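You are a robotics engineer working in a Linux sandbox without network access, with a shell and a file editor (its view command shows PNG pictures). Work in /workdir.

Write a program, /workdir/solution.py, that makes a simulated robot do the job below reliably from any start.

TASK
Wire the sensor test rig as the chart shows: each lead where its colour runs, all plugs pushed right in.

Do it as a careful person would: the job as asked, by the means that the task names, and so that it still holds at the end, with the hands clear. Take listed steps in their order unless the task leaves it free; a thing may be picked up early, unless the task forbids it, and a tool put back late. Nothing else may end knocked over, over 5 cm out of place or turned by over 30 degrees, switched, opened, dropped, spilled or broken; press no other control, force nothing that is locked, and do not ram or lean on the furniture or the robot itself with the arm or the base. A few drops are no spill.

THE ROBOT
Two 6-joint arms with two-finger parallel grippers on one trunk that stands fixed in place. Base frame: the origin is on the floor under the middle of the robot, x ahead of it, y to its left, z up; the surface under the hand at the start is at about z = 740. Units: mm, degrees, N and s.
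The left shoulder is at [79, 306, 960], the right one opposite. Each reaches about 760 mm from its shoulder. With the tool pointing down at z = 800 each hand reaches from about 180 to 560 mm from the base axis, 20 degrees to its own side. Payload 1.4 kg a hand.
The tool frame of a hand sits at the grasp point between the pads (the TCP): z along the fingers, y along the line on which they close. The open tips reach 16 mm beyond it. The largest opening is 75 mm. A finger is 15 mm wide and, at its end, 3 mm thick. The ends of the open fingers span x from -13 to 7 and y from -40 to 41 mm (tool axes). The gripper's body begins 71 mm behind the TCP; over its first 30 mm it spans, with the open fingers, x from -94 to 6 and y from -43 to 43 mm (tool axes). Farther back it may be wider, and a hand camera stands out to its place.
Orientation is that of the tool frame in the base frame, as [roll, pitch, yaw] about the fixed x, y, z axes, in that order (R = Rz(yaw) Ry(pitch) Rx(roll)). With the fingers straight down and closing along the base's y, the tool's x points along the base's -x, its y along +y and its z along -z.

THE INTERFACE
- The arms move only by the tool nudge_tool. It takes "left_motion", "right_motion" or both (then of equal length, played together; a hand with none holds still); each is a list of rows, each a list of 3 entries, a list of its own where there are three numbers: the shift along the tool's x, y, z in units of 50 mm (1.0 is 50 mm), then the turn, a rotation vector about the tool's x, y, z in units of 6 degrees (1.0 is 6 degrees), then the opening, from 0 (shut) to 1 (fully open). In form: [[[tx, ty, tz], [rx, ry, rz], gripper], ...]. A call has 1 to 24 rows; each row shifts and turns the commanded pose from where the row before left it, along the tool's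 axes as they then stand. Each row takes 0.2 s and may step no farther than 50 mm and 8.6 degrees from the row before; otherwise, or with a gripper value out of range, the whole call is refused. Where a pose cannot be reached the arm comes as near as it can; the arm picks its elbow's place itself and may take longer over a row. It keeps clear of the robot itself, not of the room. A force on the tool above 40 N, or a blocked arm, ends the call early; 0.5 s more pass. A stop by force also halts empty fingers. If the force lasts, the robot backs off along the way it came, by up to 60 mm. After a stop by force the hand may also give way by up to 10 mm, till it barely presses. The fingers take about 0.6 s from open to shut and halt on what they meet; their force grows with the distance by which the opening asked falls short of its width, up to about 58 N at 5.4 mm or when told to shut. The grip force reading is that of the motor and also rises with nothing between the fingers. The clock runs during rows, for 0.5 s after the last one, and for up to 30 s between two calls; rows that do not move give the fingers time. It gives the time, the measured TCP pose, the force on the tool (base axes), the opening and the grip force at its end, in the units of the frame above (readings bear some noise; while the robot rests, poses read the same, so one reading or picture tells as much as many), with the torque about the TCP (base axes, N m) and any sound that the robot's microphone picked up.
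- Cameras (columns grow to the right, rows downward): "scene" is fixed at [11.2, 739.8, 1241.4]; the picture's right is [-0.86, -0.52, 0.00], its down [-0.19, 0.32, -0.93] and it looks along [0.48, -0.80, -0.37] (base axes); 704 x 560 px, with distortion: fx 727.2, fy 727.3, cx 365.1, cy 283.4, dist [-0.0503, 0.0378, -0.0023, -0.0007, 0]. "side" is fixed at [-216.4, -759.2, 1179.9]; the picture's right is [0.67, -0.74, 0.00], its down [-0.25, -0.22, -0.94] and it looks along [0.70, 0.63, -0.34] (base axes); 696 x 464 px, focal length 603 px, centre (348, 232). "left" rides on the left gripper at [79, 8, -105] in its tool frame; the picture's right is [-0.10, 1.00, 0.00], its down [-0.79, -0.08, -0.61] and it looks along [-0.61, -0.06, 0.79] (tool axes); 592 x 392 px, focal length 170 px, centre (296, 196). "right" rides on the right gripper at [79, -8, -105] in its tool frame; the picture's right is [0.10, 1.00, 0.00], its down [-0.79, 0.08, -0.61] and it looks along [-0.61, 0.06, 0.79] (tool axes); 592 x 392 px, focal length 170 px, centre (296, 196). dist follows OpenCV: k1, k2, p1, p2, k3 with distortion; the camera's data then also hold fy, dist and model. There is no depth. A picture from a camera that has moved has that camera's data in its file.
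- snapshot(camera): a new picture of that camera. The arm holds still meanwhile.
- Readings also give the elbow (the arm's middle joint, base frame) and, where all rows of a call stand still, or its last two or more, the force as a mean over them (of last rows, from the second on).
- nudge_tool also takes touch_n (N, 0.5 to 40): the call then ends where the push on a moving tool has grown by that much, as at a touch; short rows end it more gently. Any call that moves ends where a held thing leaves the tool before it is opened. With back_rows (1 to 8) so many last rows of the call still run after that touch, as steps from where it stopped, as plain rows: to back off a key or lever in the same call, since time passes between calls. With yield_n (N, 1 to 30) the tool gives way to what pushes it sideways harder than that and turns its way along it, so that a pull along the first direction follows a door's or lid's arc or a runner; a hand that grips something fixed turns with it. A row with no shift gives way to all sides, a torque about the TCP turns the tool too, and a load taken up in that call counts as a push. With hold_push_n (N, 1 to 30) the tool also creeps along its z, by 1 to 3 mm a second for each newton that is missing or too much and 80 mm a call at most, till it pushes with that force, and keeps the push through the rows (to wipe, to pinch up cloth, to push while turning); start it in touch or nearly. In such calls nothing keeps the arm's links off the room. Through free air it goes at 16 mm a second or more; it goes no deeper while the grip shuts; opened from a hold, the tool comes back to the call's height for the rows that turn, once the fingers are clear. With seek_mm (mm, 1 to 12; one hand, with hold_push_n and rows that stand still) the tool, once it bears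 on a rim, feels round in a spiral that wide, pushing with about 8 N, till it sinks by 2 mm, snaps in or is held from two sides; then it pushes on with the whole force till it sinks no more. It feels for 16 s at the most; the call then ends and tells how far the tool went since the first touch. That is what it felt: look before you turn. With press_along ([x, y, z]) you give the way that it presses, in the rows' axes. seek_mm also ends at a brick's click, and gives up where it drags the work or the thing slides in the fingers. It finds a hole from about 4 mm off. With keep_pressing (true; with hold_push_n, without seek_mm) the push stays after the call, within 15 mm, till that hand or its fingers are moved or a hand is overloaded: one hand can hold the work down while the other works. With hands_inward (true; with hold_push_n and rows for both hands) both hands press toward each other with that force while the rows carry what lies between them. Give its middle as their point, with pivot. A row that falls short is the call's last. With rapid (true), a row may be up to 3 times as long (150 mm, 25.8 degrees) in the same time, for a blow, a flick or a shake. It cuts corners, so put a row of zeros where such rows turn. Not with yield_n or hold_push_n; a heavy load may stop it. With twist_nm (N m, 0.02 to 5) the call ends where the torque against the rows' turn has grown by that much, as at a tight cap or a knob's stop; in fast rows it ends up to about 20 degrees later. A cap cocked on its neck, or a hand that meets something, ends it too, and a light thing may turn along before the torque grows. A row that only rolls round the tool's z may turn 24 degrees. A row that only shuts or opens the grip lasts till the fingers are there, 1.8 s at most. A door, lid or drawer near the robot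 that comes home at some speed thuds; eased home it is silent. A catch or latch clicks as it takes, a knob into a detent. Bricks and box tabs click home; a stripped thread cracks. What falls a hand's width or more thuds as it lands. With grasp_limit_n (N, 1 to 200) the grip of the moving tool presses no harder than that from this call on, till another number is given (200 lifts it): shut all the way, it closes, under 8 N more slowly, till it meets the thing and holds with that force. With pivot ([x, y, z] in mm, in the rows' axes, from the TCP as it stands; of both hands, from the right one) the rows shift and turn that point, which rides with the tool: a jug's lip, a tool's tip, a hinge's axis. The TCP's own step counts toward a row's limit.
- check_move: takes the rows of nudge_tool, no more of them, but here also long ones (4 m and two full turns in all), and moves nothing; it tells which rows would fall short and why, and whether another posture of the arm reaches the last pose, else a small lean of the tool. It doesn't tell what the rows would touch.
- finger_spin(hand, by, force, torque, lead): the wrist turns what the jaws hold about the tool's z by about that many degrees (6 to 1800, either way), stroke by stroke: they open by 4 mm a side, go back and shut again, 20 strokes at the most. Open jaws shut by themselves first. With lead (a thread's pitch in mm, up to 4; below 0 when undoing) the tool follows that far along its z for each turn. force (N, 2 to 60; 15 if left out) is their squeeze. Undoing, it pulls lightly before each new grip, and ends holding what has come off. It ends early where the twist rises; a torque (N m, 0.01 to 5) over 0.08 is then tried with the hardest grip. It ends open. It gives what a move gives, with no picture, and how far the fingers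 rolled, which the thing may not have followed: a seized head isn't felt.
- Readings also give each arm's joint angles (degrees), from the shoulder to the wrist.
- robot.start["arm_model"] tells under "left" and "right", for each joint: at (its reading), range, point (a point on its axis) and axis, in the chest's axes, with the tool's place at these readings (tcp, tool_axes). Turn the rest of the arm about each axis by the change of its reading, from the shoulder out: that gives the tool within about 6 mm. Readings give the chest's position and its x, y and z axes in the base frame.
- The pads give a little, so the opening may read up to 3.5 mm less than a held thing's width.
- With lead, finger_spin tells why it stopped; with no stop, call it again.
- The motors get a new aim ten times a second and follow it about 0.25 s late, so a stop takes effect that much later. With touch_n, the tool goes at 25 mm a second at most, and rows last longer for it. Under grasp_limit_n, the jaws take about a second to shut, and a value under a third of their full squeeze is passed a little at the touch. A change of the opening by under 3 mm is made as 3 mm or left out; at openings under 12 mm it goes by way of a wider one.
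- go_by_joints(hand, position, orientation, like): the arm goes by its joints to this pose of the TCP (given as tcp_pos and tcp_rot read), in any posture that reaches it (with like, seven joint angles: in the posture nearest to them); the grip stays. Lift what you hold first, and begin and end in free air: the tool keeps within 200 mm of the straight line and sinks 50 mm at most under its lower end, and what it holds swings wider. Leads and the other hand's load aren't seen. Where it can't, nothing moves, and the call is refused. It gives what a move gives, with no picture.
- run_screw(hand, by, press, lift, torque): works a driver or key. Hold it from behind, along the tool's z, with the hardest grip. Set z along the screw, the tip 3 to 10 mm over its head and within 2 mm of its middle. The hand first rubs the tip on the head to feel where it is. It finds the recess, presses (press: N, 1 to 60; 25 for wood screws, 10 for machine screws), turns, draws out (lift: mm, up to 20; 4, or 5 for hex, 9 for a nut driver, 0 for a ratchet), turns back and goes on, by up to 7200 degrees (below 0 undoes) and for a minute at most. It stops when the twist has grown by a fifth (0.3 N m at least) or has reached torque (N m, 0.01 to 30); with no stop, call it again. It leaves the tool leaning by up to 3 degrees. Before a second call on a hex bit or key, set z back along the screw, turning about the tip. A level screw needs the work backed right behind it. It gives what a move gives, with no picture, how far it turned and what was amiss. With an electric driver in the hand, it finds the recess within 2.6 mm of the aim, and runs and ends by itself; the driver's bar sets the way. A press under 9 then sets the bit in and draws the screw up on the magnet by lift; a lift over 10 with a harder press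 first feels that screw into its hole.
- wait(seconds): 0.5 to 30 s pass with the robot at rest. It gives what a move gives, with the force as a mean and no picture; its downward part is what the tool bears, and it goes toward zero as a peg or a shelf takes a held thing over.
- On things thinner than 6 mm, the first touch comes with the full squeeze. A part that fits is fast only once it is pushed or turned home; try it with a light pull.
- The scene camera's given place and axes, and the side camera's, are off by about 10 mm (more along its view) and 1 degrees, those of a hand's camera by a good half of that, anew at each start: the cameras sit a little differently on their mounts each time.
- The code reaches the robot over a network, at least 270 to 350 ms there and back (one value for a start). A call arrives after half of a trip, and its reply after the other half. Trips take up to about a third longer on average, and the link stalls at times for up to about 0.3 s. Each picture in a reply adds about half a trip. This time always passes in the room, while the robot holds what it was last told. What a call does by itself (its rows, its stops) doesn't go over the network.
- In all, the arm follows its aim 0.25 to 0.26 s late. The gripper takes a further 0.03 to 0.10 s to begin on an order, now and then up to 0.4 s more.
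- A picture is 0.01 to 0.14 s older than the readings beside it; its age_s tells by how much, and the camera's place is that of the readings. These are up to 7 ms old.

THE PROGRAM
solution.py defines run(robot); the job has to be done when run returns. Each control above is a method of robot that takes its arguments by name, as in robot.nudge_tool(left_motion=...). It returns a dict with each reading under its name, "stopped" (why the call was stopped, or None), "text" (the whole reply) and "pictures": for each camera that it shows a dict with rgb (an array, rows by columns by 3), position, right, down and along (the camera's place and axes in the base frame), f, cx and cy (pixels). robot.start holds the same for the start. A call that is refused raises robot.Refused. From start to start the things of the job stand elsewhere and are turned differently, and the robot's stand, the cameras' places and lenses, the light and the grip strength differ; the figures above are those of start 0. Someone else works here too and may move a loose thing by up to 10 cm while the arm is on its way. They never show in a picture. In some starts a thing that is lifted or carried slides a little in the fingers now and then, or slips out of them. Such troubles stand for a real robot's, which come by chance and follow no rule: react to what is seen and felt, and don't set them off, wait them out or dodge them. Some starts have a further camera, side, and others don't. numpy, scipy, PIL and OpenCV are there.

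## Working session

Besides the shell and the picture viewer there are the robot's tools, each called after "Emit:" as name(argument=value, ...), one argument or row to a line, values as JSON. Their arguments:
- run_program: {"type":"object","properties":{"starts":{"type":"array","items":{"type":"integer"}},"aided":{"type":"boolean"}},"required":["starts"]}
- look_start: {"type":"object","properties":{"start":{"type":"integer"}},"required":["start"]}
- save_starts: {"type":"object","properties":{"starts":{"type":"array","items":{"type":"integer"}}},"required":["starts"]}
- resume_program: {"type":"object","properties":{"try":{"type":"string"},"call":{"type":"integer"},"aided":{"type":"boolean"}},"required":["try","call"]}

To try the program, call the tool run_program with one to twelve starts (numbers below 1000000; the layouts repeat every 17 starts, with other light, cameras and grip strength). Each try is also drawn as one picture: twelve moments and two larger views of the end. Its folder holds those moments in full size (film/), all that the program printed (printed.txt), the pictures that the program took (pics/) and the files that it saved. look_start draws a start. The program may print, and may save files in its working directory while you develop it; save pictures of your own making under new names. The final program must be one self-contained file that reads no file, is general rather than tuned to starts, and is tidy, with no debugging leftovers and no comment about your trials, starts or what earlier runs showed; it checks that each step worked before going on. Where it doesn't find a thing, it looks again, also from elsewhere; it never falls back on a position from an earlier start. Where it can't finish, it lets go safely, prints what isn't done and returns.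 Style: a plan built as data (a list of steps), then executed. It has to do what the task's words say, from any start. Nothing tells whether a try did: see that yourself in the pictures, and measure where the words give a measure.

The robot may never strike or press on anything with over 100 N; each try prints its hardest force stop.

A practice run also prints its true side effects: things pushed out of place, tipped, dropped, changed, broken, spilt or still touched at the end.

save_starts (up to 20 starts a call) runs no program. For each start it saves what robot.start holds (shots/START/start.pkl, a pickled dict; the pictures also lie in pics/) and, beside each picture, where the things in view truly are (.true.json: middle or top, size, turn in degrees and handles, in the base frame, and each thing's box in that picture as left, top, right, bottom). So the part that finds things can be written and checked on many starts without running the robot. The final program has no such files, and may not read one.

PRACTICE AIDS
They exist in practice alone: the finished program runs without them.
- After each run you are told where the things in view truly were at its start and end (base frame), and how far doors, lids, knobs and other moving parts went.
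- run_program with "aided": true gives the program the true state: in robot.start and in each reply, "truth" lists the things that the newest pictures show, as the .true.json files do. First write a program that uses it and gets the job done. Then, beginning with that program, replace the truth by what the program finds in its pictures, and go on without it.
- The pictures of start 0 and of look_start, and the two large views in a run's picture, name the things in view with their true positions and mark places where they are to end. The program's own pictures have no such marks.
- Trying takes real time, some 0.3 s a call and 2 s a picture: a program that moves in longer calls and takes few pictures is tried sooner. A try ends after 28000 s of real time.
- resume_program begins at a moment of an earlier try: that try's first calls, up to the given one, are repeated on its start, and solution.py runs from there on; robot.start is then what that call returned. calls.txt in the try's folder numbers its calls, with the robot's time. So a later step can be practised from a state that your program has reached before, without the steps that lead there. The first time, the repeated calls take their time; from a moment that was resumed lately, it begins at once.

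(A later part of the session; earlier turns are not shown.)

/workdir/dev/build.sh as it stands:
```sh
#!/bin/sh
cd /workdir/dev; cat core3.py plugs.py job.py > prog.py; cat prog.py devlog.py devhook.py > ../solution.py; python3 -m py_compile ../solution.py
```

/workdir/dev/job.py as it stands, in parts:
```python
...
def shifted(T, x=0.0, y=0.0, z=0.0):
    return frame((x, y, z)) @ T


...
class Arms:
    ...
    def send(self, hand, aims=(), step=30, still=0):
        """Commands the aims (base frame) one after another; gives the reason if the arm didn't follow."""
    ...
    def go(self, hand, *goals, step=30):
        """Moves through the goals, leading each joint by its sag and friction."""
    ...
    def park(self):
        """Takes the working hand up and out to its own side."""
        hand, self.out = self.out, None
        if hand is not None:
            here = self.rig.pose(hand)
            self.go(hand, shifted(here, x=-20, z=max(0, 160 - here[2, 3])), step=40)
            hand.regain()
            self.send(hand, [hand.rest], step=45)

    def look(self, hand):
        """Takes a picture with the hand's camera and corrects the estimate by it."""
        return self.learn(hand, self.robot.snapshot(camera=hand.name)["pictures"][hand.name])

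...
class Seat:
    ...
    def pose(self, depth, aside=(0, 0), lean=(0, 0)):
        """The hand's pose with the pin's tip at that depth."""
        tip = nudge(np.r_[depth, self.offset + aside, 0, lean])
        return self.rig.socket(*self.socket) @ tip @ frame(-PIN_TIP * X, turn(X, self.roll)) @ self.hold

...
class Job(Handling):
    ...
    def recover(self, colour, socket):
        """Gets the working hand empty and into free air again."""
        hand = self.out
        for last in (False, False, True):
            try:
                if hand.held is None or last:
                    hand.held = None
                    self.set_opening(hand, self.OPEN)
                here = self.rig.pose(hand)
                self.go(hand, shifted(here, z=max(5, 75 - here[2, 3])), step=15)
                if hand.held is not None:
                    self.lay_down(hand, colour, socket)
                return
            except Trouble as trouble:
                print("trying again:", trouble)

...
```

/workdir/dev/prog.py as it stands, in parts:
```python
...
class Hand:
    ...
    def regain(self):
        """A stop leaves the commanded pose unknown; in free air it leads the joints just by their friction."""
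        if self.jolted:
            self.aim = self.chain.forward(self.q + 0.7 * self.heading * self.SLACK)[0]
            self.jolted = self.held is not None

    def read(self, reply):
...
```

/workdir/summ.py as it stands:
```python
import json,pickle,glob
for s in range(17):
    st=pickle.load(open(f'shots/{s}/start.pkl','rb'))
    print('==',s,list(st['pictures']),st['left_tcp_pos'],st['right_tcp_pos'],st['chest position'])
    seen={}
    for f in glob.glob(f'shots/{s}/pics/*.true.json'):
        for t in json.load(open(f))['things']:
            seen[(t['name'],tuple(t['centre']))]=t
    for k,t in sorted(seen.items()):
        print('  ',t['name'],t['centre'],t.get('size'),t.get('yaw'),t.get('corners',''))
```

```bash
cd /workdir/dev; cat core3.py
```

```text
import copy
import itertools

import cv2
import numpy as np
from scipy.spatial.transform import Rotation

X, Y, Z = np.eye(3)
SIDE = {"left": 1, "right": -1}
COLOURS = dict(red=(190, 50, 45), blue=(50, 90, 190), black=(45, 45, 45), yellow=(225, 180, 35),
               supply=(125, 125, 125), meter=(190, 100, 35), cradle=(170, 160, 120), lcd=(120, 130, 100),
               board=(165, 165, 165), wood=(200, 155, 90), shade=(100, 100, 100), light=(150, 150, 150))
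BOXES = {
    "supply": dict(y=145, half=65, sockets={"WAKE": (40, "blue"), "0V": (0, "black"), "+3V": (-40, "red")},
                   lcd=(-5.7, -59, 62.4)),
    "meter": dict(y=0, half=50, sockets={"IN": (20, "red"), "OUT": (-20, "black")}, lcd=(-5.7, -45, 64.0)),
    "cradle": dict(y=-145, half=65, sockets={"+3V": (40, "red"), "0V": (0, "black"), "WAKE": (-40, "blue")},
                   lcd=(-5.8, -59, 62.8)),
}
FACE_X, BOX_TOP, SOCKET_Z, RING_R = -50.0, 85.0, 31.5, 9.3
BOARD = (-259.4, 68.3, 398.3)
TABLE_Z, PIN_TIP, HOME = -11.0, 29.0, 15.0
TILT, TILTS = 31, (31, 26, 37, 21)


def first(entry):
    return entry[0]


def rot(vector):
    return cv2.Rodrigues(np.asarray(vector, float))[0]


def rotvec(matrix):
    axis = np.array([matrix[2, 1] - matrix[1, 2], matrix[0, 2] - matrix[2, 0], matrix[1, 0] - matrix[0, 1]]) / 2
    sine, cosine = np.linalg.norm(axis), (np.trace(matrix) - 1) / 2
    if cosine < -0.9:
        return Rotation.from_matrix(matrix).as_rotvec()
    return axis * np.arctan2(sine, cosine) / max(sine, 1e-12)


def turn(axis, degrees):
    return rot(axis * np.radians(degrees))


def unit(v):
    return v / (np.linalg.norm(v, axis=-1, keepdims=True) + 1e-12)


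def frame(origin, axes=np.eye(3)):
    T = np.eye(4)
    T[:3, :3], T[:3, 3] = axes, origin
    return T


def nudge(v):
    return frame(v[:3], rot(np.radians(v[3:6])))


def apply(T, points):
    return np.asarray(points, float) @ T[:3, :3].T + T[:3, 3]


def inverse(T):
    return frame(-T[:3, :3].T @ T[:3, 3], T[:3, :3].T)


def difference(A, B):
    """Shift (mm) and turn (rad) that lead from pose B to pose A."""
    return np.r_[A[:3, 3] - B[:3, 3], rotvec(A[:3, :3] @ B[:3, :3].T)]


def apart(A, B):
    return np.linalg.norm(A[:3, 3] - B[:3, 3])


def yaw_of(T):
    return np.degrees(np.arctan2(-T[0, 1], T[1, 1]))


class Chain:
    USED = [0, 1, 3, 4, 5, 6]

    def __init__(self, start, name):
        model, chest = start["arm_model"][name], np.array(start["chest position"])
        self.at = np.array(model["at"])[self.USED]
        self.low, self.high = np.array(model["range"])[self.USED].T
        self.points = np.array(model["point"])[self.USED] + chest
        self.axes = unit(np.array(model["axis"])[self.USED])
        self.tool = frame(model["tcp"] + chest, Rotation.from_matrix(np.array(model["tool_axes"]).T).as_matrix())

    def forward(self, q):
        R, t, points, axes = np.eye(3), np.zeros(3), [], []
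        for point, axis, angle in zip(self.points, self.axes, q - self.at):
            points.append(R @ point + t)
            axes.append(R @ axis)
            R = R @ turn(axis, angle)
            t = points[-1] - R @ point
        return frame(t, R) @ self.tool, np.array(points), np.array(axes)

    def solve(self, goal, q):
        size = np.inf
        for k in range(60):
            T, points, axes = self.forward(q)
            miss = difference(goal, T) * [1, 1, 1, 200, 200, 200]
            before, size = size, np.linalg.norm(miss)
            if size < 0.01 or (k > 10 and size > 0.99 * before):
                break
            J = np.c_[np.cross(axes, T[:3, 3] - points), 200 * axes].T
            step = np.degrees(np.linalg.solve(J.T @ J + 25 * np.eye(6), J.T @ miss))
            q = np.clip(q + step * min(1, 15 / np.abs(step).max()), self.low, self.high)
        return q, size

    def levers(self, q):
        T, points, axes = self.forward(q)
        hand = 0.8 * points[5] + 0.2 * T[:3, 3]
        masses = [(1.5, points[1:3].mean(0)), (1.0, points[2:4].mean(0)), (0.8, points[3:5].mean(0)), (0.9, hand)]
        return np.array([sum(-0.0098 * m * axes[j] @ np.cross(c - points[j], Z) for m, c in masses[j - 1:])
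                         for j in (1, 2, 3)])


class Edges:
    """Sample points on known edges: place, direction, outward side, colour step, weight, facing, owner."""

    def __init__(self):
        self.rows = []

    def add(self, point, along, out, inside, outside, weight=1.0, facing=(0, 0, 0), owner=0):
        step = np.subtract(COLOURS[outside], COLOURS[inside])
        self.rows.append(np.r_[point, unit(np.array(along, float)), out, step, weight, facing, owner])

    def line(self, a, b, count, *rest, **more):
        for t in (np.arange(count) + 0.5) / count:
            self.add(np.add(a, t * np.subtract(b, a)), np.subtract(b, a), *rest, **more)

    def done(self):
        rows = np.array(self.rows)
        self.points, self.along, self.out, self.step = np.split(rows[:, :12], 4, axis=1)
        self.weight, self.facing, self.owner = rows[:, 12], rows[:, 13:16], rows[:, 16].astype(int)
        return self


def rig_edges():
    e = Edges()
    for k, (name, box) in enumerate(BOXES.items()):
        half, front = box["half"], dict(facing=-X, owner=k)
        for y, colour in box["sockets"].values():
            for a in np.arange(20) * np.pi / 10:
                out = np.cos(a) * Y + np.sin(a) * Z
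                e.add([FACE_X, y, SOCKET_Z] + RING_R * out, np.cross(X, out), out, colour, name, 1.0, **front)
        left, right, low = box["lcd"]
        e.line((FACE_X, left - 2, low), (FACE_X, right + 3, low), 6, -Z, "lcd", name, 0.4, **front)
        e.line((FACE_X, left, 66), (FACE_X, left, 78), 3, Y, "lcd", name, 0.4, **front)
        e.line((FACE_X + 1.7, half - 6, 0), (FACE_X + 1.7, 6 - half, 0), 14, -Z, name, "board", 0.5, **front)
        e.line((FACE_X, half - 6, 81.7), (FACE_X, 6 - half, 81.7), 10, Z, "shade", "light", 0.15, **front)
        for s in (1, -1):
            e.line((-44, s * half, 2), (44, s * half, 2), 9, -Z, "shade", "light", 0.2, s * Y, k)
    near, far, half = BOARD
    rim = ("board", "wood", 0.6, Z, len(BOXES))
    for s in (1, -1):
        e.line((near + 5, s * half, 0), (far - 4, s * half, 0), 30, s * Y, *rim)
        e.line((far, s * 235, 0), (far, s * (half - 4), 0), 16, X, *rim)
    e.line((near, 5 - half, 0), (near, half - 5, 0), 40, -X, *rim)
    return e.done()


def finger_edges(width):
    e = Edges()
    for s in (1, -1):
        outer = [(7.2, 2.8, 12.8), (7.2, 7.2, -12), (7.2, 7.8, -14), (7.2, 18.3, -39)]
        inner = [(-8.3, 0, 10.8), (-17.2, 0, 0), (-29.1, 0, -20), (-42, 0, -38)]
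        tip = [(7.2, 0.8, 14), (7.2, 1.8, 14)]
        for corners, spans, out in ((outer, [(0, 8), (2, 14)], s * Y), (inner, [(0, 5), (1, 6), (2, 6)], -s * Y),
                                    (tip, [(0, 2)], Z)):
            corners = (np.array(corners) + width / 2 * Y) * [1, s, 1]
            for k, count in spans:
                e.line(corners[k], corners[k + 1], count, out, "black", "shade")
    return e.done()


def finger_hulls(width):
    finger = np.array([(7.2, 0, 14), (7.2, 2.6, 14), (-6, 0, 14), (7.2, 7.4, -13), (7.2, 0, -13), (-25, 0, -13)])
    root = np.r_[finger[3:], [(7.2, 29, -62), (7.2, 0, -62), (-65, 0, -62), (-65, 29, -62)]]
    hulls = [(part + width / 2 * Y) * [1, s, 1] for part in (finger, root) for s in (1, -1)]
    return hulls + [block((-94, -48, -130), (7, 48, -58))]


def block(low, high):
    return np.array([(x, y, z) for x in (low[0], high[0]) for y in (low[1], high[1]) for z in (low[2], high[2])], float)


class Picture:
    def __init__(self, data, pose):
        self.rgb = data["rgb"].astype(np.float32)
        self.f, self.centre = data["f"], np.array([data["cx"], data["cy"]]) - 0.5
        self.pose = pose
        self.blocked = np.zeros(self.rgb.shape[:2], np.uint8)

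    def project(self, points, pose=None):
        pose = self.pose if pose is None else pose
        local = (points - pose[:3, 3]) @ pose[:3, :3]
        return self.f * local[..., :2] / np.maximum(local[..., 2:], 5.0) + self.centre

    def sample(self, uv, image=None):
        image = self.rgb if image is None else image
        flat = uv.reshape(-1, uv.shape[-2], 2).astype(np.float32)
        values = cv2.remap(image, flat[..., 0], flat[..., 1], cv2.INTER_LINEAR, borderMode=cv2.BORDER_REPLICATE)
        return values.reshape(uv.shape[:-1] + image.shape[2:])

    def cover(self, hulls, margin, pose=None, mask=None):
        mask = self.blocked if mask is None else mask
        for hull in hulls:
            outline = cv2.convexHull(np.clip(self.project(hull, pose), -4000, 4000).round().astype(np.int32))
            cv2.fillConvexPoly(mask, outline, 1)
            if margin:
                cv2.polylines(mask, [outline], True, 1, 2 * margin)

    def shows(self, uv):
        height, width = self.blocked.shape
        inside = (uv > 4).all(-1) & (uv[..., 0] < width - 5) & (uv[..., 1] < height - 5)
        at = np.where(inside[..., None], uv, 0).round().astype(int)
        return inside & (self.blocked[at[..., 1], at[..., 0]] == 0)

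    def find_edges(self, points, along, out, step, reach, pose=None):
        """Seeks each edge across its run; gives found or not, the pixel and the normal."""
        uv = self.project(points, pose)
        run = self.project(points + along, pose) - uv
        normal = unit(run[:, ::-1] * [1, -1])
        normal *= np.sign(((self.project(points + out, pose) - uv) * normal).sum(1))[:, None]
        s = np.arange(-reach - 1.5, reach + 1.6, 0.5)
        profile = (self.sample(uv[:, None] + s[:, None] * normal[:, None]) * unit(step)[:, None]).sum(-1)
        rise, s = profile[:, 4:] - profile[:, :-4], s[2:-2]
        k = (rise * np.exp(-0.5 * (s / reach) ** 2)).argmax(1).clip(1, len(s) - 2)
        a, b, c = (rise[np.arange(len(k)), k + d] for d in (-1, 0, 1))
        offset = s[k] + 0.5 * np.clip(0.5 * (a - c) / np.minimum(a - 2 * b + c, -1e-6), -1, 1)
        found = (b > np.maximum(6, 0.12 * np.linalg.norm(step, axis=1))) & (b >= a) & (b >= c)
        return found, uv + offset[:, None] * normal, normal

    def whiten(self):
        grid = np.array([(x, y, 0.0) for x in np.linspace(-230, 40, 12) for y in np.linspace(-370, 370, 40)
                         if x < -80 or abs(y) > 235])
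        uv = self.project(grid)
        colours = self.sample(uv[self.shows(uv)][None])[0]
        grey = colours[np.ptp(np.log(colours + 5), axis=1) <= np.percentile(np.ptp(np.log(colours + 5), axis=1), 70)]
        self.rgb *= (COLOURS["board"] / np.median(grey, 0)).astype(np.float32)


def slopes(function, x, steps):
    base = function(x)
    return base, np.array([(function(x + step * e) - base) / step for step, e in zip(steps, np.eye(len(x)))]).T


class Hand:
    PLAY = np.array([0.17, 0.07, 0.04, 0.05, 0.06, 0.04])
    SLACK = np.array([0.7, 1.1, 0.9, 0.8, 0.75, 0.65])
    STIFFNESS = np.array([80, 80, 80, 10, 10, 10])
    EASY = np.array([0.0, 30, 100, 20, 90, 0])

    def __init__(self, name, start):
        self.name, self.chain, s = name, Chain(start, name), SIDE[name]
        axes = np.array([(-0.0973 * s, 0.9953, 0), (-0.787, -0.077 * s, -0.612), (-0.609, -0.0595 * s, 0.791)]).T
        self.mount = frame((79, 8 * s, -104.5), Rotation.from_matrix(axes).as_matrix())
        self.rest = frame((300, 430 * s, 990), turn(Y, 155))
        self.link = self.q = self.held = None
        self.read(start)
        self.aim, self.opening, self.heading, self.seen_at = self.read_pose, self.width, np.zeros(6), None
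        self.jolted = False

    def command(self):
        return self.chain.solve(self.aim, self.q)[0]

    def regain(self):
        """A stop leaves the commanded pose unknown; in free air it leads the joints just by their friction."""
        if self.jolted:
            self.aim = self.chain.forward(self.q + 0.7 * self.heading * self.SLACK)[0]
            self.jolted = self.held is not None

    def read(self, reply):
        name = self.name
        self.read_pose = frame(reply[name + "_tcp_pos"],
                               Rotation.from_euler("xyz", reply[name + "_tcp_rot"], degrees=True).as_matrix())
        self.q = self.chain.solve(self.read_pose, np.array(reply[name + "_joint angles"])[Chain.USED])[0]
        self.link = self.q if self.link is None else np.clip(self.link, self.q - self.PLAY, self.q + self.PLAY)
        self.width, self.force = reply[name + "_gripper_width"], np.array(reply[name + "_contact_force"])


class Estimate:
    """Kalman filter over the rig's place, the boxes' places and the errors of both arms."""
    RIG, BOX, PLANE = slice(0, 4), slice(4, 13), [0, 1, 3]
    ARM = {"left": slice(13, 34), "right": slice(34, 55)}
    LOCAL = np.array([0.8, 0.8, 0.8, 0.15, 0.2, 0.15])

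    def __init__(self):
        arm = np.r_[0.7, 1, 1, 3, 2, 2, [9] * 3, [1.2] * 3, 0.07, 0.07, 0.3, self.LOCAL]
        self.x = np.zeros(55)
        self.x[self.RIG] = 470, -70, 751, 0
        for name in SIDE:
            self.x[self.ARM[name]][12:15] = 0.07, 0.08, 0.25
        self.P = np.diag(np.r_[90, 130, 8, 4, [1.0, 1.0, 0.4] * 3, arm, arm] ** 2)
        self.edges = rig_edges()

    def box(self, name, x=None):
        k = list(BOXES).index(name)
        dx, dy, yaw = (self.x if x is None else x)[self.BOX][3 * k:3 * k + 3]
        return frame((dx, BOXES[name]["y"] + dy, 0), turn(Z, yaw))

    def socket(self, box, label):
        return self.box(box) @ frame((FACE_X, BOXES[box]["sockets"][label][0], SOCKET_Z))

    def parts(self, hand, levers, x):
        rig, arm = x[self.RIG], x[self.ARM[hand.name]]
        bend = arm[:6] + np.r_[0, arm[12:15] * levers, 0, 0]
        return inverse(frame(rig[:3], turn(Z, rig[3]))), bend, nudge(arm[6:12]) @ nudge(arm[15:21])

    def pose(self, hand, x=None, levers=None):
        levers = hand.chain.levers(hand.link) if levers is None else levers
        stand, bend, tail = self.parts(hand, levers, self.x if x is None else x)
        return stand @ hand.chain.forward(hand.link + bend)[0] @ tail

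    def joints(self, hand, goal, q=None):
        q = hand.q if q is None else q
        for _ in range(2):
            stand, bend, tail = self.parts(hand, hand.chain.levers(q), self.x)
            q, miss = hand.chain.solve(inverse(stand) @ goal @ inverse(tail), q + bend)
            q = q - bend
        return q, miss

    def age(self, hand):
        here = hand.read_pose[:3, 3]
        moved = 1e3 if hand.seen_at is None else np.linalg.norm(here - hand.seen_at)
        keep, hand.seen_at = 0.93 * np.exp(-moved / 150), here
        local = np.arange(55)[self.ARM[hand.name]][15:]
        self.x[local] *= keep
        self.P[local] *= keep
        self.P[:, local] *= keep
        self.P[local, local] += (1 - keep ** 2) * self.LOCAL ** 2
        boxes = np.arange(55)[self.BOX]
        self.P[boxes, boxes] += np.tile([0.1, 0.1, 0.05], 3) ** 2

    def loosen(self, name):
        """Allows for a box and the board having been shoved a little."""
        own = np.r_[self.PLANE, self.BOX.start + 3 * list(BOXES).index(name) + np.arange(3)]
        self.P[own, own] += np.array([0.7, 0.3, 0.06, 1.5, 0.5, 0.5]) ** 2

    def placed(self, x):
        e = self.edges
        poses = np.array([self.box(name, x) for name in BOXES] + [np.eye(4)])[e.owner]
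        spin = lambda v: np.einsum("nij,nj->ni", poses[:, :3, :3], v)
        return spin(e.points) + poses[:, :3, 3], spin(e.along), spin(e.out), spin(e.facing), poses[:, :3, 3]

    def behind_boxes(self, eye, points, x=None):
        hidden = np.zeros(points.shape[:-1], bool)
        for name, box in BOXES.items():
            local = inverse(self.box(name, x))
            start = apply(local, eye)
            ray = apply(local, points) - start + 1e-9
            a = (np.array([-49, 1 - box["half"], 2.5]) - start) / ray
            b = (np.array([49, box["half"] - 1, BOX_TOP - 1]) - start) / ray
            enter, leave = np.minimum(a, b).max(-1), np.maximum(a, b).min(-1)
            hidden |= (enter < leave) & (enter < 0.99) & (leave > 0)
        return hidden

    def camera_slopes(self, hand, x, levers):
        camera = self.pose(hand, x, levers) @ hand.mount
        J = np.zeros((6, 55))
        for k in np.r_[np.arange(55)[self.RIG], np.arange(55)[self.ARM[hand.name]]]:
            J[:, k] = difference(self.pose(hand, x + 0.01 * np.eye(55)[k], levers) @ hand.mount, camera) / 0.01
        return J

    def descend(self, hand, picture, x, J, levers, points, pixels, normals, weights, scale, owner=None, pivots=None):
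        """One Gauss-Newton step; points are to fall on the lines through pixels."""
        camera = self.pose(hand, x, levers) @ hand.mount
        misfit = lambda p: ((picture.project(p, camera) - pixels) * normals).sum(1)
        r = misfit(points)
        G = np.array([(misfit(points + 0.01 * e) - r) / 0.01 for e in np.eye(3)]).T
        H = -np.c_[G, np.cross(points - camera[:3, 3], G)] @ J
        if owner is not None:
            for k in range(len(BOXES)):
                own = owner == k
                swing = np.radians(np.cross(points[own] - pivots[own], G[own])[:, 2])
                H[own, 4 + 3 * k:7 + 3 * k] = np.c_[G[own, :2], swing]
        w = weights / (1 + (r / scale) ** 2)
        prior = np.linalg.inv(self.P)
        information = prior + H.T @ (w[:, None] * H)
        return x - np.linalg.solve(information, H.T @ (w * r) + prior @ (x - self.x)), information, r

    def fit(self, hand, picture, x, reaches):
        e, levers = self.edges, hand.chain.levers(hand.link)
        J = self.camera_slopes(hand, x, levers)
        for reach in reaches:
            camera = self.pose(hand, x, levers) @ hand.mount
            points, along, out, facing, _ = self.placed(x)
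            eye = camera[:3, 3]
            seen = (picture.shows(picture.project(points, camera)) & ((unit(eye - points) * facing).sum(1) > 0.15)
                    & ((points - eye) @ camera[:3, 2] > 30) & ~self.behind_boxes(eye, points, x))
            found, pixels, normals = picture.find_edges(points, along, out, e.step, reach, camera)
            use = found & seen
            for _ in range(3):
                points, _, _, _, pivots = self.placed(x)
                x, information, r = self.descend(hand, picture, x, J, levers, points[use], pixels[use], normals[use],
                                                 4 * e.weight[use] * min(1, 4 / reach ** 2), 0.25 * reach,
                                                 e.owner[use], pivots[use])
        good = np.zeros(len(use), bool)
        good[use] = np.abs(r) < 0.7
        shown, matched = (np.bincount(e.owner, e.weight * which) for which in (seen, good))
        return dict(x=x, information=information, score=matched.sum(), share=matched.sum() / max(shown.sum(), 1),
                    astray=((shown > 25) & (matched < 0.3 * shown)).any())

    def guesses(self, hand, picture):
        """States that put a box's red and blue rings on a fitting pair of blobs."""
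        r, g, b = np.moveaxis(cv2.GaussianBlur(picture.rgb, (0, 0), 0.8), 2, 0)
        blobs = {}
        for colour, mask in (("red", (r > 1.6 * g) & (g < 1.6 * b) & (r > 50)), ("blue", (b > 1.4 * r) & (b > 45))):
            _, _, stats, centres = cv2.connectedComponentsWithStats(mask.astype(np.uint8))
            blobs[colour] = [(c, np.sqrt(s[4])) for s, c in zip(stats[1:], centres[1:])
                             if 12 < s[4] < 900 and s[4] > 0.45 * s[2] * s[3]]
        levers = hand.chain.levers(hand.link)
        J = self.camera_slopes(hand, self.x, levers)
        for (red, size), (blue, other) in ((a, b) for a in blobs["red"] for b in blobs["blue"]):
            if not (0.5 < size / other < 2 and 3 < np.linalg.norm(red - blue) / max(size, other) < 10):
                continue
            for box in ("supply", "cradle"):
                points = np.repeat([self.socket(box, label)[:3, 3] for label in ("+3V", "WAKE")], 2, axis=0)
                x = self.x
                for _ in range(6):
                    x, _, r = self.descend(hand, picture, x, J, levers, points, np.repeat([red, blue], 2, axis=0),
                                           np.tile(np.eye(2), (2, 1)), np.ones(4), 1e3)
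                if np.abs(r).max() < 3 and (x - self.x) @ np.linalg.solve(self.P, x - self.x) < 40:
                    yield x

    def seek_box(self, picture, name):
        """Where on the board the front of a box fits the picture best."""
        e, best = self.edges, (-np.inf, None)
        own = np.flatnonzero((e.owner == list(BOXES).index(name)) & (e.facing[:, 0] < 0))[::2]
        places = self.box(name)[:3, 3] + np.mgrid[-111:112:3, -111:112:3, :1].reshape(3, -1).T
        for yaw in range(-30, 31, 5):
            R = turn(Z, yaw)
            inner, outer = (picture.project((e.points + d * e.out)[own] @ R.T + places[:, None]) for d in (-2.5, 2.5))
            rise = ((picture.sample(outer) - picture.sample(inner)) * e.step[own]).sum(-1) / (e.step[own] ** 2).sum(1)
            score = (np.clip(rise, -0.5, 0.5) * picture.shows(inner)) @ e.weight[own]
            best = max(best, (score.max(), frame(places[score.argmax()], R)), key=first)
        return best[1]

    def shifts(self, picture):
        """Estimates in which one box, or the board with all on it, has been moved to where the box shows."""
        for k, name in enumerate(BOXES):
            found = self.seek_box(picture, name)
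            board = frame(self.x[:3], turn(Z, self.x[3])) @ found @ inverse(self.box(name))
            for own, pose in ((self.PLANE, board), (self.BOX.start + 3 * k + np.arange(3),
                                                    frame(-BOXES[name]["y"] * Y) @ found)):
                other = copy.copy(self)
                other.x, other.P = self.x.copy(), self.P.copy()
                other.x[own] = *pose[:2, 3], yaw_of(pose)
                other.P[own, own] += np.array([15, 15, 4]) ** 2
                yield other

    def update(self, hand, picture):
        """Fits the rig to a hand's picture and learns from it; tells whether that worked."""
        self.age(hand)
        best = self.fit(hand, picture, self.x, (5, 3, 2, 2))
        if best["share"] < 0.55:
            fits = [self.fit(hand, picture, self.x, (22, 16, 11, 8, 5, 3, 2)[k:]) for k in (0, 2)]
            fits += [self.fit(hand, picture, x, (8, 6, 4, 3, 2)) for x in self.guesses(hand, picture)]
            best = self.fit(hand, picture, max([best] + fits, key=lambda f: f["score"])["x"], (3, 2, 2))
        if best["share"] < 0.55 or best["astray"]:
            moved = max((other.fit(hand, picture, other.x, (8, 6, 4, 3, 2, 2)) for other in self.shifts(picture)),
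                        key=lambda f: f["score"])
            if moved["share"] > 0.55 and moved["score"] > best["score"] + 12:
                best = moved
        picture.fit = best
        if best["share"] < 0.45 or best["score"] < 8:
            return False
        self.x, self.P = best["x"], np.linalg.inv(best["information"])
        picture.pose = self.pose(hand) @ hand.mount
        return True


def fit_mount(nominal, shots):
    """Finds the camera's place on the hand from the outline of the fingers in (picture, width) pairs."""
    mount = lambda x: frame(nominal[:3, 3] + x[:3], rot(np.radians(x[3:6])) @ nominal[:3, :3])
    models = [(picture, finger_edges(width)) for picture, width in shots]
    shifts = np.mgrid[-14:15:2, -12:13:1.5, -14:15:2].reshape(3, -1).T
    score = 0
    for picture, e in models:
        grey = np.log(cv2.GaussianBlur(picture.rgb.mean(2), (0, 0), 0.8) + 10)
        inner, outer = (picture.sample(picture.project(e.points + d * e.out - shifts[:, None], nominal), grey)
                        for d in (-1.5, 1.5))
        score += np.clip(outer - inner, -0.3, 0.7).mean(1)
    x = np.r_[shifts[score.argmax()], 0, 0, 0, 0]
    prior = 1 / np.array([5, 5, 5, 0.45, 0.45, 0.45, 0.4]) ** 2
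    for reach in (4, 3, 2, 2, 2):
        hits = [picture.find_edges(e.points, e.along, e.out, e.step, reach, mount(x)) for picture, e in models]
        misfit = lambda v: np.concatenate([((picture.project(e.points, mount(v)) - pixels) * normals).sum(1)[found]
                                           for (picture, e), (found, pixels, normals) in zip(models, hits)]) + v[6]
        r, J = slopes(misfit, x, [0.01] * 7)
        w = 6 / (1 + (r / (0.25 * reach)) ** 2)
        x = x - np.linalg.solve(J.T @ (w[:, None] * J) + np.diag(prior), J.T @ (w * r) + prior * x)
    return mount(x), (np.abs(r) < 0.6).sum() / sum(len(e.points) for _, e in models)
```

```bash
cd /workdir/dev; cat devlog.py devhook.py mkresume.py; head -20 ../runs/012_start24/notes.txt
```

```text
# ---- development logging (not part of the final program)
import pickle as _pickle, traceback as _tb, time as _time
np.set_printoptions(suppress=True, linewidth=220, precision=1)
_LOG, _NOTES = [], open("notes.txt", "w")


def note(*a):
    print(*a, file=_NOTES, flush=True)


class _Spy:
    def __init__(self, robot):
        self._r, self.start, self.Refused, self.truth = robot, robot.start, robot.Refused, {}
        self.calls = 0
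        _LOG.append(("start", {}, dict(robot.start)))
        self.all_truth = robot.start.get("truth")

    def __getattr__(self, name):
        def call(**kw):
            reply = getattr(self._r, name)(**kw)
            self.calls += 1
            _LOG.append((name, kw, dict(reply)))
            if name == "snapshot":
                self.all_truth = reply.get("truth")
            elif reply.get("stopped") or "out of reach" in reply["text"] or (reply.get("heard") or "snap") != "snap":
                note("   #%d" % self.calls, name, {k: v for k, v in kw.items() if "motion" not in k}, "stopped:", reply.get("stopped"), "|",
                     " ".join(l for l in reply["text"].split("\n") if not l.startswith(("left_", "right_", "chest", "clock", "left joints", "right joints")))[:600])
            return reply
        return call


_run = run


def run(robot):
    try:
        _run(_Spy(robot))
    except Exception:
        note(_tb.format_exc())
        print("CRASH", _tb.format_exc()[-300:])
    _pickle.dump(_LOG, open("log.pkl", "wb"))


def _wrap(cls, name, after):
    f = getattr(cls, name)
    def g(self, *a, **k):
        before = (self.rig.pose(a[0]), _time.process_time()) if a and isinstance(a[0], Hand) else (None, _time.process_time())
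        try:
            r = f(self, *a, **k)
        except Trouble as e:
            if name in ("connect", "survey"): note("!!!", name, e)
            raise
        try: after(self, r, before, *a, **k)
        except Exception: note("hook", _tb.format_exc()[-300:])
        return r
    setattr(cls, name, g)

def _n(self): return "#%d" % getattr(self, "arms", self).robot.calls
def _f(v): return "[" + " ".join("%.1f" % x for x in np.ravel(v)) + "]"
def _truth(self):
    T = self.robot.all_truth or []
    fix = [np.array(t["centre"][:2]) - apply(frame(self.rig.x[:3], turn(Z, self.rig.x[3])) @ self.rig.box(b), (0, 0, 0))[:2] for t in T for b in BOXES if t["name"].endswith(b)]
    if fix: self._fix = np.mean(fix, 0)
    if not hasattr(self, "_fix"): return []
    M = inverse(frame(np.r_[self.rig.x[:2] + self._fix, 751.], turn(Z, self.rig.x[3])))
    return [(t["name"], apply(M, t["centre"]), t.get("yaw"), t.get("tilt")) for t in T]

def _learn(self, p, before, hand, data):
    T = self.rig.pose(hand); d = difference(T, before[0]); extra = ""
    _LOG[-1][1].update(pose=T, mount=hand.mount, width=hand.width, x=self.rig.x.copy(), held=None if hand.held is None else hand.held.copy(), seated={k: (s.colour, s.roll) for k, s in self.seated.items()}, hand=hand.name)
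    if hand.held is not None:
        P = T @ hand.held
        nl = nose_line(p, P); extra = "nose %s" % (None if nl is None else round(float(nl), 2))
        plugs = [t for t in _truth(self) if "plug" in t[0]]
        if plugs:
            t = min(plugs, key=lambda t: np.linalg.norm(t[1] - P[:3, 3]))
        if plugs and np.linalg.norm(t[1] - P[:3, 3]) < 28:
            e = P[:3, :3].T @ (t[1] - apply(P, 2.3 * X)); tl = (t[3] or 90) - 90 - np.degrees(np.arcsin(P[2, 0])) * 1
            extra += " true-held %s yaw %s tilt %s %s" % (_f(e), t[2], t[3], "SLID" if (np.abs(e) > (6.5, 3, 3)).any() or abs(tl) > 4 else "")
    note(_n(self), "look", hand.name, "" if p.located else "lost", "%.2f %.0f" % (p.fit["share"], p.fit["score"]), _f(d[:3]), _f(np.degrees(d[3:])), extra)
_wrap(Arms, "learn", _learn)

def _go(self, r, before, hand, *goals, **k):
    T = self.rig.pose(hand); d = difference(T, goals[-1])
    note(_n(self), "  go", hand.name, len(goals), _f(T[:3, 3]), "err", _f(d[:3]), "%.1f" % np.degrees(np.linalg.norm(d[3:])), "F", _f(hand.force), "w", hand.width, "BIG" if np.linalg.norm(d[:3]) > 25 else "")
_wrap(Arms, "go", _go)
_st = lambda s: (_f(s.tip()), _f(np.degrees(difference(s.rig.pose(s.hand), s.pose(0))[3:])), "F", _f(s.hand.force), "w", s.hand.width)
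_wrap(Seat, "approach", lambda s, r, b, depth: note(_n(s), "  approach", depth, _f(s.offset), *_st(s)))
_wrap(Seat, "feel", lambda s, r, b: note(_n(s), "FEEL", s.socket, *_st(s), "elbow %.0f roll %d" % (s.hand.q[2], s.roll)))
_wrap(Seat, "press", lambda s, r, b, course: max(c[0] for c in course) > 12 and note(_n(s), "  press", "%g" % max(c[0] for c in course), *_st(s), s.arms.heard[-20:]))
_wrap(Seat, "push_home", lambda s, r, b, pushes: note(_n(s), "HOME" if s.home else "NOSNAP", s.socket, "clock", _LOG[-1][2].get("clock")))
_wrap(Handling, "find", lambda self, r, b, colour: note(_n(self), "FIND", colour, [(_f(T[:2, 3]), round(yaw_of(T))) for T in self.lying[colour]], "true", [(_f(t[1]), t[2], t[3]) for t in _truth(self) if t[0] == colour + " test plug" and not 27 < t[1][2] < 36]))
_wrap(Handling, "choose", lambda self, r, b, plug, socket: note(_n(self), "CHOOSE", r[0].name, "tilt %.0f" % np.degrees(np.arcsin(r[1][0, 2])), r[2], "cpu %.1f" % (_time.process_time() - b[1])))
_wrap(Handling, "pick", lambda self, r, b, hand, *a: note(_n(self), "picked", _f(inverse(hand.held)[:3, 3])))
_wrap(Handling, "free_spot", lambda self, r, b, *a: note(_n(self), "SPOT", None if r is None else (_f(r[:3, 3]), round(yaw_of(r))), "cpu %.1f" % (_time.process_time() - b[1])))
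_wrap(Seat, "standing_out", lambda s, r, b, p: note(_n(s), "SEATED", s.colour, s.socket, round(r, 1)))
_wrap(Job, "survey", lambda self, r, b: note(_n(self), "SURVEY", _f(self.rig.x[:4]), {c: len(v) for c, v in self.lying.items()}))
_wrap(Job, "connect", lambda *a: None)
_print = print
def print(*a, **k):
    _print(*a, **k)
    if "file" not in k: note("TROUBLE", "#%d" % (len(_LOG) - 1), *a)
_sh = Estimate.shifts
def _shifts(self, picture):
    note("#%d" % (len(_LOG) - 1), "SEEK"); return _sh(self, picture)
Estimate.shifts = _shifts
_lp = lying_plugs
def lying_plugs(p, c):
    r = _lp(p, c)
    if r: note("     plugs", c, [("%.2f" % q, _f(T[:2, 3]), round(yaw_of(T))) for q, T in r])
    return r

_wrap(Seat, "push_again", lambda s, r, b: note(_n(s), "RETAKEN", s.home, "tilt %.0f" % np.degrees(np.arcsin(s.hold[0, 2]))))
# usage: mkresume.py OLDMODULE RUN N 'code run with job, seat'
import sys,pickle,base64,importlib,builtins
old=importlib.import_module(sys.argv[1]);L=pickle.load(open('../runs/%s/log.pkl'%sys.argv[2],'rb'));N=int(sys.argv[3])
class Switch(BaseException): pass
class Replay:
    Refused=RuntimeError;start=L[0][2];calls=0
    def __getattr__(s,name):
        def call(**kw):
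            s.calls+=1
            if s.calls>N: raise Switch
            assert L[s.calls][0]==name,(s.calls,name)
            if s.calls==N: s.aims={n:h.aim.copy() for n,h in job.hands.items()}
            return L[s.calls][2]
        return call
seats=[];init=old.Seat.__init__
def hook(s,*a): init(s,*a);seats.append(s)
old.Seat.__init__=hook
r=Replay();job=old.Job(r)
try:
    for name,*a in old.PLAN: getattr(job,name)(*a)
except Switch: pass
for n,h in job.hands.items(): h.aim=r.aims[n]
job.robot=None
blob=base64.b64encode(pickle.dumps((job,seats[-1] if seats else None))).decode()
open('../solution.py','a').write('''

def _run(robot):
    import base64, io
    class U(_pickle.Unpickler):
        def find_class(s, m, n): return globals()[n] if m == %r else super().find_class(m, n)
    job, seat = U(io.BytesIO(base64.b64decode(%r))).load()
    job.robot = robot
    for each in [seat] + list(job.seated.values()):
        if each and not hasattr(each, "retaken"): each.home, each.retaken = each is not seat, 0
%s
'''%(sys.argv[1],blob,'\n'.join('    '+l for l in sys.argv[4].split('\n'))))
print('ok',seats[-1].socket if seats else None,len(blob))
#1   press 21 [10.9 0.4 -1.3] [0.6 0.3 -0.1] F [-5.5 5.9 -0.9] w 11.8 
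#1 NOSNAP ('supply', '+3V') clock 299.9
#3   go left 1 [-83.2 106.9 80.3] err [1.9 2.3 -6.0] 0.2 F [2.7 -3.9 -2.7] w 23.9 
#4   go left 1 [-83.5 103.8 71.8] err [-0.7 -1.0 -0.0] 0.5 F [1.2 -0.9 -1.1] w 23.9 
#5 look left  0.83 111 [-1.4 -0.6 -2.6] [-0.1 -0.0 -0.1] 
#5 SEATED red ('supply', '+3V') -2.5
#6   go left 1 [-72.1 102.6 63.6] err [3.3 -2.3 6.8] 1.3 F [0.8 0.5 0.7] w 23.9 
#7   go left 1 [-76.3 103.8 55.3] err [-0.9 -1.1 -1.5] 0.3 F [-2.5 5.8 0.6] w 23.9 
#8   go left 1 [-73.1 106.3 45.0] err [0.3 1.4 3.2] 0.2 F [-0.4 -0.3 2.3] w 23.9 
#9   go left 1 [-74.4 105.9 40.7] err [-1.0 1.0 -1.1] 0.3 F [-1.7 4.2 0.7] w 23.9 
#11   press 21 [15.2 -0.3 -1.3] [0.1 0.0 -0.1] F [-1.4 2.6 1.9] w 12.1 
#12   press 22 [16.7 -0.7 -1.1] [0.4 -0.7 0.6] F [-1.7 -0.3 1.0] w 12.1 snap
#12 HOME ('supply', '+3V') clock 319.8
#14   go left 1 [-75.5 106.6 81.5] err [2.1 3.8 -3.3] 0.4 F [1.2 -1.7 -2.4] w 24.2 
#14 RETAKEN True tilt 31
#15   go left 2 [-28.2 144.2 137.7] err [0.7 -0.8 2.7] 0.6 F [-0.5 0.3 -1.2] w 29.1 
#16 look left  0.69 55 [0.4 0.0 2.9] [-0.3 0.1 0.4] 
#16 SEATED black ('supply', '0V') -1.5
#16 SEATED blue ('supply', 'WAKE') -1.5
#16 SEATED red ('supply', '+3V') -1.0
```

```bash
cd /workdir/dev; sh build.sh; python3 mkresume.py prog_011 011_start30 80 "$(cat res1.txt)"; grep -n "#7[5-9]\|#8[0-3]" ../runs/011_start30/notes.txt | head -20
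```

```text
ok ('cradle', '+3V') 250864
89:#75   go right 1 [-108.1 -102.1 41.0] err [1.5 2.7 -2.4] 0.8 F [0.4 -0.9 2.6] w 12.2 
90:#76   approach -6 [0.0 0.0] [-3.6 2.1 2.3] [-0.0 -0.5 -0.5] F [-5.9 -1.9 0.7] w 12.2
91:#77 look right  0.71 89 [0.0 -0.7 -0.4] [-0.1 0.1 -0.1] nose None true-held [35.5 -7.0 -1.4] yaw 90.0 tilt 91 SLID
92:#78   approach -6 [0.0 0.0] [-6.5 -1.0 0.7] [0.0 -0.3 -0.0] F [-3.8 -0.1 0.2] w 12.0
93:#79   approach 1 [0.0 0.0] [-0.5 0.2 -1.5] [-0.3 0.7 0.1] F [-4.0 -0.5 0.5] w 12.0
94:#80 FEEL ('cradle', '+3V') [11.7 1.0 1.0] [0.2 -1.0 0.0] F [-10.6 -0.2 -3.5] w 12.0 elbow 145 roll 0
95:#81   press 21 [11.6 2.1 -0.3] [0.4 0.1 0.3] F [-0.7 0.3 -0.6] w 12.0 
96:   #82 nudge_tool {} stopped: stopped in row 16 (right hand): the arm was blocked; the commanded pose is now the measured one | stops so far: 3 stopped in row 16 (right hand): the arm was blocked; the commanded pose is now the measured one
97:#82   press 22 [1.7 -1.7 -1.2] [-0.0 2.3 0.7] F [-4.1 -1.5 1.9] w 12.0 
98:#82 NOSNAP ('cradle', '+3V') clock 162.8
```

Emit:
resume_program(
  try="011_start30",
  call=80,
)

```text
start 30: the program ran to its end; ended at 190 s after 17 calls; force stops 0; side effects: none; picture: runs/013_start30/film.png
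truly, at the start (base frame, mm): red test lead middle [280.0, 230.0, 754.0]; red test plug middle [425.0, 251.0, 757.0], turned 90.0 degrees; red test plug middle [425.0, 211.0, 757.0], turned 90.0 degrees; black test lead middle [280.0, 150.0, 754.0]; black test plug middle [425.0, 171.0, 757.0], turned 90.0 degrees; black test plug middle [426.0, 131.0, 757.0], turned 90.0 degrees; yellow test lead middle [285.0, -400.0, 754.0]; yellow test plug middle [429.0, -379.0, 757.0], turned 90.0 degrees; yellow test plug middle [430.0, -419.0, 757.0], turned 90.0 degrees; blue test lead middle [285.0, -480.0, 754.0]; blue test plug middle [430.0, -459.0, 757.0], turned 90.0 degrees; blue test plug middle [430.0, -499.0, 757.0], turned 90.0 degrees; sensor cradle middle [411.0, -269.0, 800.0], turned -90.0 degrees; current meter middle [410.0, -124.0, 793.0], turned -90.0 degrees; bench supply middle [409.0, 21.0, 793.0], turned -90.0 degrees; grey parts board middle [315.0, -125.0, 768.0], turned -90.0 degrees
truly, at the end (base frame, mm): red test lead middle [280.0, 230.0, 754.0]; red test plug middle [424.0, 251.0, 757.0], turned 91.0 degrees; red test plug middle [425.0, 211.0, 757.0], turned 90.0 degrees; black test lead middle [247.0, -123.0, 764.0]; black test plug middle [347.0, -268.0, 783.0], turned 89.0 degrees; black test plug middle [348.0, 20.0, 783.0], turned 91.0 degrees; yellow test lead middle [258.0, -352.0, 759.0]; yellow test plug middle [348.0, -228.0, 783.0], turned 89.0 degrees; yellow test plug middle [430.0, -419.0, 757.0], turned 91.0 degrees; blue test lead middle [285.0, -480.0, 754.0]; blue test plug middle [430.0, -459.0, 757.0], turned 90.0 degrees; blue test plug middle [430.0, -499.0, 757.0], turned 90.0 degrees; sensor cradle middle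 [411.0, -269.0, 800.0], turned -90.0 degrees; current meter middle [411.0, -124.0, 793.0], turned -90.0 degrees; grey parts board middle [316.0, -125.0, 768.0], turned -90.0 degrees
```

```bash
cd /workdir; cat runs/013_start30/notes.txt
```

```text
#1   press 21 [10.8 2.4 -0.5] [0.7 0.7 0.3] F [-2.9 -0.9 -0.3] w 12.0 
#1 NOSNAP ('cradle', '+3V') clock 158.8
#3   go right 1 [-86.6 -104.5 89.1] err [3.3 -0.7 0.7] 1.0 F [-0.1 0.2 -5.6] w 23.9 
#4   go right 1 [-87.3 -105.4 74.2] err [0.4 -0.7 2.4] 0.3 F [4.5 0.5 -0.2] w 23.9 
#5 look right  0.72 101 [-1.0 -0.1 0.4] [0.0 -0.0 0.1] 
#5 SEATED yellow ('cradle', '+3V') 5.0
#6   go right 1 [-85.1 -101.0 55.8] err [-0.7 0.9 -1.0] 0.4 F [-1.5 -2.5 3.4] w 23.9 
#7   go right 1 [-80.8 -101.9 41.6] err [1.5 0.0 -0.2] 0.2 F [0.2 1.2 2.6] w 23.9 
#8   go right 1 [-81.9 -101.7 41.5] err [0.4 0.2 -0.3] 0.1 F [3.5 0.8 -1.0] w 23.9 
#10   press 21 [8.6 0.2 -0.7] [-0.3 0.1 0.3] F [2.8 -0.4 -0.9] w 12.0 
#11   press 22 [12.4 -0.7 -0.1] [-0.8 -0.3 0.2] F [1.8 -0.7 -1.3] w 12.0 snap
#11 HOME ('cradle', '+3V') clock 179.7
#13   go right 1 [-82.6 -101.8 85.0] err [0.7 -1.5 -1.2] 0.9 F [3.0 -0.4 -3.1] w 23.9 
#13 RETAKEN True tilt 31
#14   go right 3 [-33.0 -142.7 137.4] err [-0.4 1.4 2.4] 0.5 F [-6.8 -0.1 -1.1] w 29.1 
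#15 look right  0.69 85 [-0.6 0.1 0.8] [-0.1 0.1 -0.3] 
#15 SEATED black ('cradle', '0V') -1.5
#15 SEATED yellow ('cradle', '+3V') -0.0
#16   go right 1 [-55.1 -143.8 163.3] err [-1.5 -1.3 3.3] 0.2 F [6.1 -0.7 1.1] w 29.1 
```

```bash
cd /workdir/dev; grep -h "HOME\|NOSNAP\|  press" ../runs/011_start*/notes.txt | awk '{print $2,$3}' | sed 's/(.*//' | sort | uniq -c; grep -B1 -h "HOME" ../runs/011_start*/notes.txt | grep press | awk '{print $3}' | sort | uniq -c; cat summ.py; cat tab.py | head -40
```

```text
     75 HOME 
     14 NOSNAP 
     89 press 21
      9 press 22
      5 press 25
     74 21
      1 22
import sys,glob,re,pickle,numpy as np
for d in sorted(glob.glob('../runs/%s_*'%sys.argv[1]),key=lambda p:int(p.split('start')[-1])):
    if len(sys.argv)>2 and d.split('start')[-1] not in sys.argv[2:]: continue
    try: N=open(d+'/notes.txt').read().split('\n')
    except Exception as e: print(d,e);continue
    out=[];ev=[];gaps=[]
    for l in N:
        w=l.split()
        if len(w)<2: continue
        if w[1]=='CHOOSE': out.append('| %s%s%s'%(w[2][0].upper(),w[4],'' if w[5]=='True' else 'relay'))
        elif w[1]=='FEEL': m=re.search(r'\[([-\d.]+) ',l);out.append('f%.0f'%float(m.group(1))+('r'+w[-1] if w[-1]!='0' else ''))
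        elif w[1]=='press' and float(w[2])>21: out.append('p'+w[2])
        elif w[1]=='NOSNAP': out.append('NO')
        elif w[1]=='RETAKEN': out.append('RETAKEN')
        elif w[1]=='SPOT': out.append('LAY')
        elif w[1]=='SEATED': gaps.append(w[-1].replace('.0',''))
        elif w[1]=='SEEK': out.append('seek'+w[0])
        elif 'SLID' in l: ev.append(w[0]+' SLID'+l.split('true-held')[1].replace(' SLID',''))
        elif ' lost ' in l: out.append('lost'+w[0])
        elif re.search('TROUBLE|BIG|!!!|stopped|hook|Traceback|Error',l): ev.append(l.strip()[:150])
    print('==',d.split('start')[-1],'L%d'%(int(d.split('start')[-1])%17),' '.join(out),' gaps',' '.join(gaps))
    for e in ev[:7]: print('     ',e)
import sys,glob,re
rows=[]
for d in sorted(sum([glob.glob('../runs/%s_*'%a) for a in sys.argv[1:]],[])):
    cur=None
    for l in open(d+'/notes.txt'):
        w=l.split()
        if len(w)<2: continue
        if w[1]=='CHOOSE': hand,tilt=w[2][0],int(w[4])
        elif w[1]=='picked': px,_,pz=map(float,re.findall(r'[-\d.]+',l.split('picked')[1]))
        elif w[1]=='FEEL':
            v=[float(x) for x in re.findall(r'-?\d+\.\d',l.split(')')[1])];cur=(d.split('start')[1],w[0],hand,tilt,int(w[-1]),int(w[-3]),w[2][2:5]+w[3][1:-2],px,pz,v)
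        elif w[1]=='press' and cur:
            v2=[float(x) for x in re.findall(r'-?\d+\.\d',l)]
            if cur[9][0]>6: rows.append(cur+(v2[0],'snap' in l))
            cur=None
for r in sorted(rows,key=lambda r:(r[3],r[7]+r[9][0])):
    if r[3]<=26 or not r[-1]: print('%3s %4s %s t%d r%3d e%3d %-8s px %.1f pz %.1f feel %.1f hand %.1f pitch %.1f F %.0f -> %.1f %s'%(*r[:9],r[9][0],r[7]+r[9][0],r[9][4],r[9][6],r[10],'' if r[11] else 'NO'))
print(len(rows))
```

```bash
cd /workdir/dev; python3 - <<'E'
s=open('job.py').read()
old=s[s.index('        hand, self.out = self.out, None\n'):s.index('    def look(self, hand):')]
new='''        hand = self.out
        if hand is not None:
            hand.regain()
            here = self.rig.pose(hand)
            if here[2, 3] < 145:
                self.go(hand, shifted(here, x=-20, z=160 - here[2, 3]), step=40)
            self.send(hand, [hand.rest], step=45)
            self.out = None

'''
s=s.replace(old,new)
open('job.py','w').write(s)
E
sh build.sh; cp prog.py prog_014.py; timeout 500 python3 mock.py 5 2>&1 | tail -3; tail -3 ../solution.py | cut -c1-100
```

```text
5 blaL21/l-8/e123 r0/e129 blaL21/l0/e123 r-6/e57 yelR21/l8/e123 r0/e130 yelR21/l0/e123 r0/e114 bluR21/l0/e122 r0/e140 bluR21/l0/e119 r6/e59 redL21/l0/e123 r0/e122 redL21/l0/e122 r0/e104 | t 296 calls 134 cpu 5 []
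    return r

_wrap(Seat, "push_again", lambda s, r, b: note(_n(s), "RETAKEN", s.home, "tilt %.0f" % np.degrees(np
```

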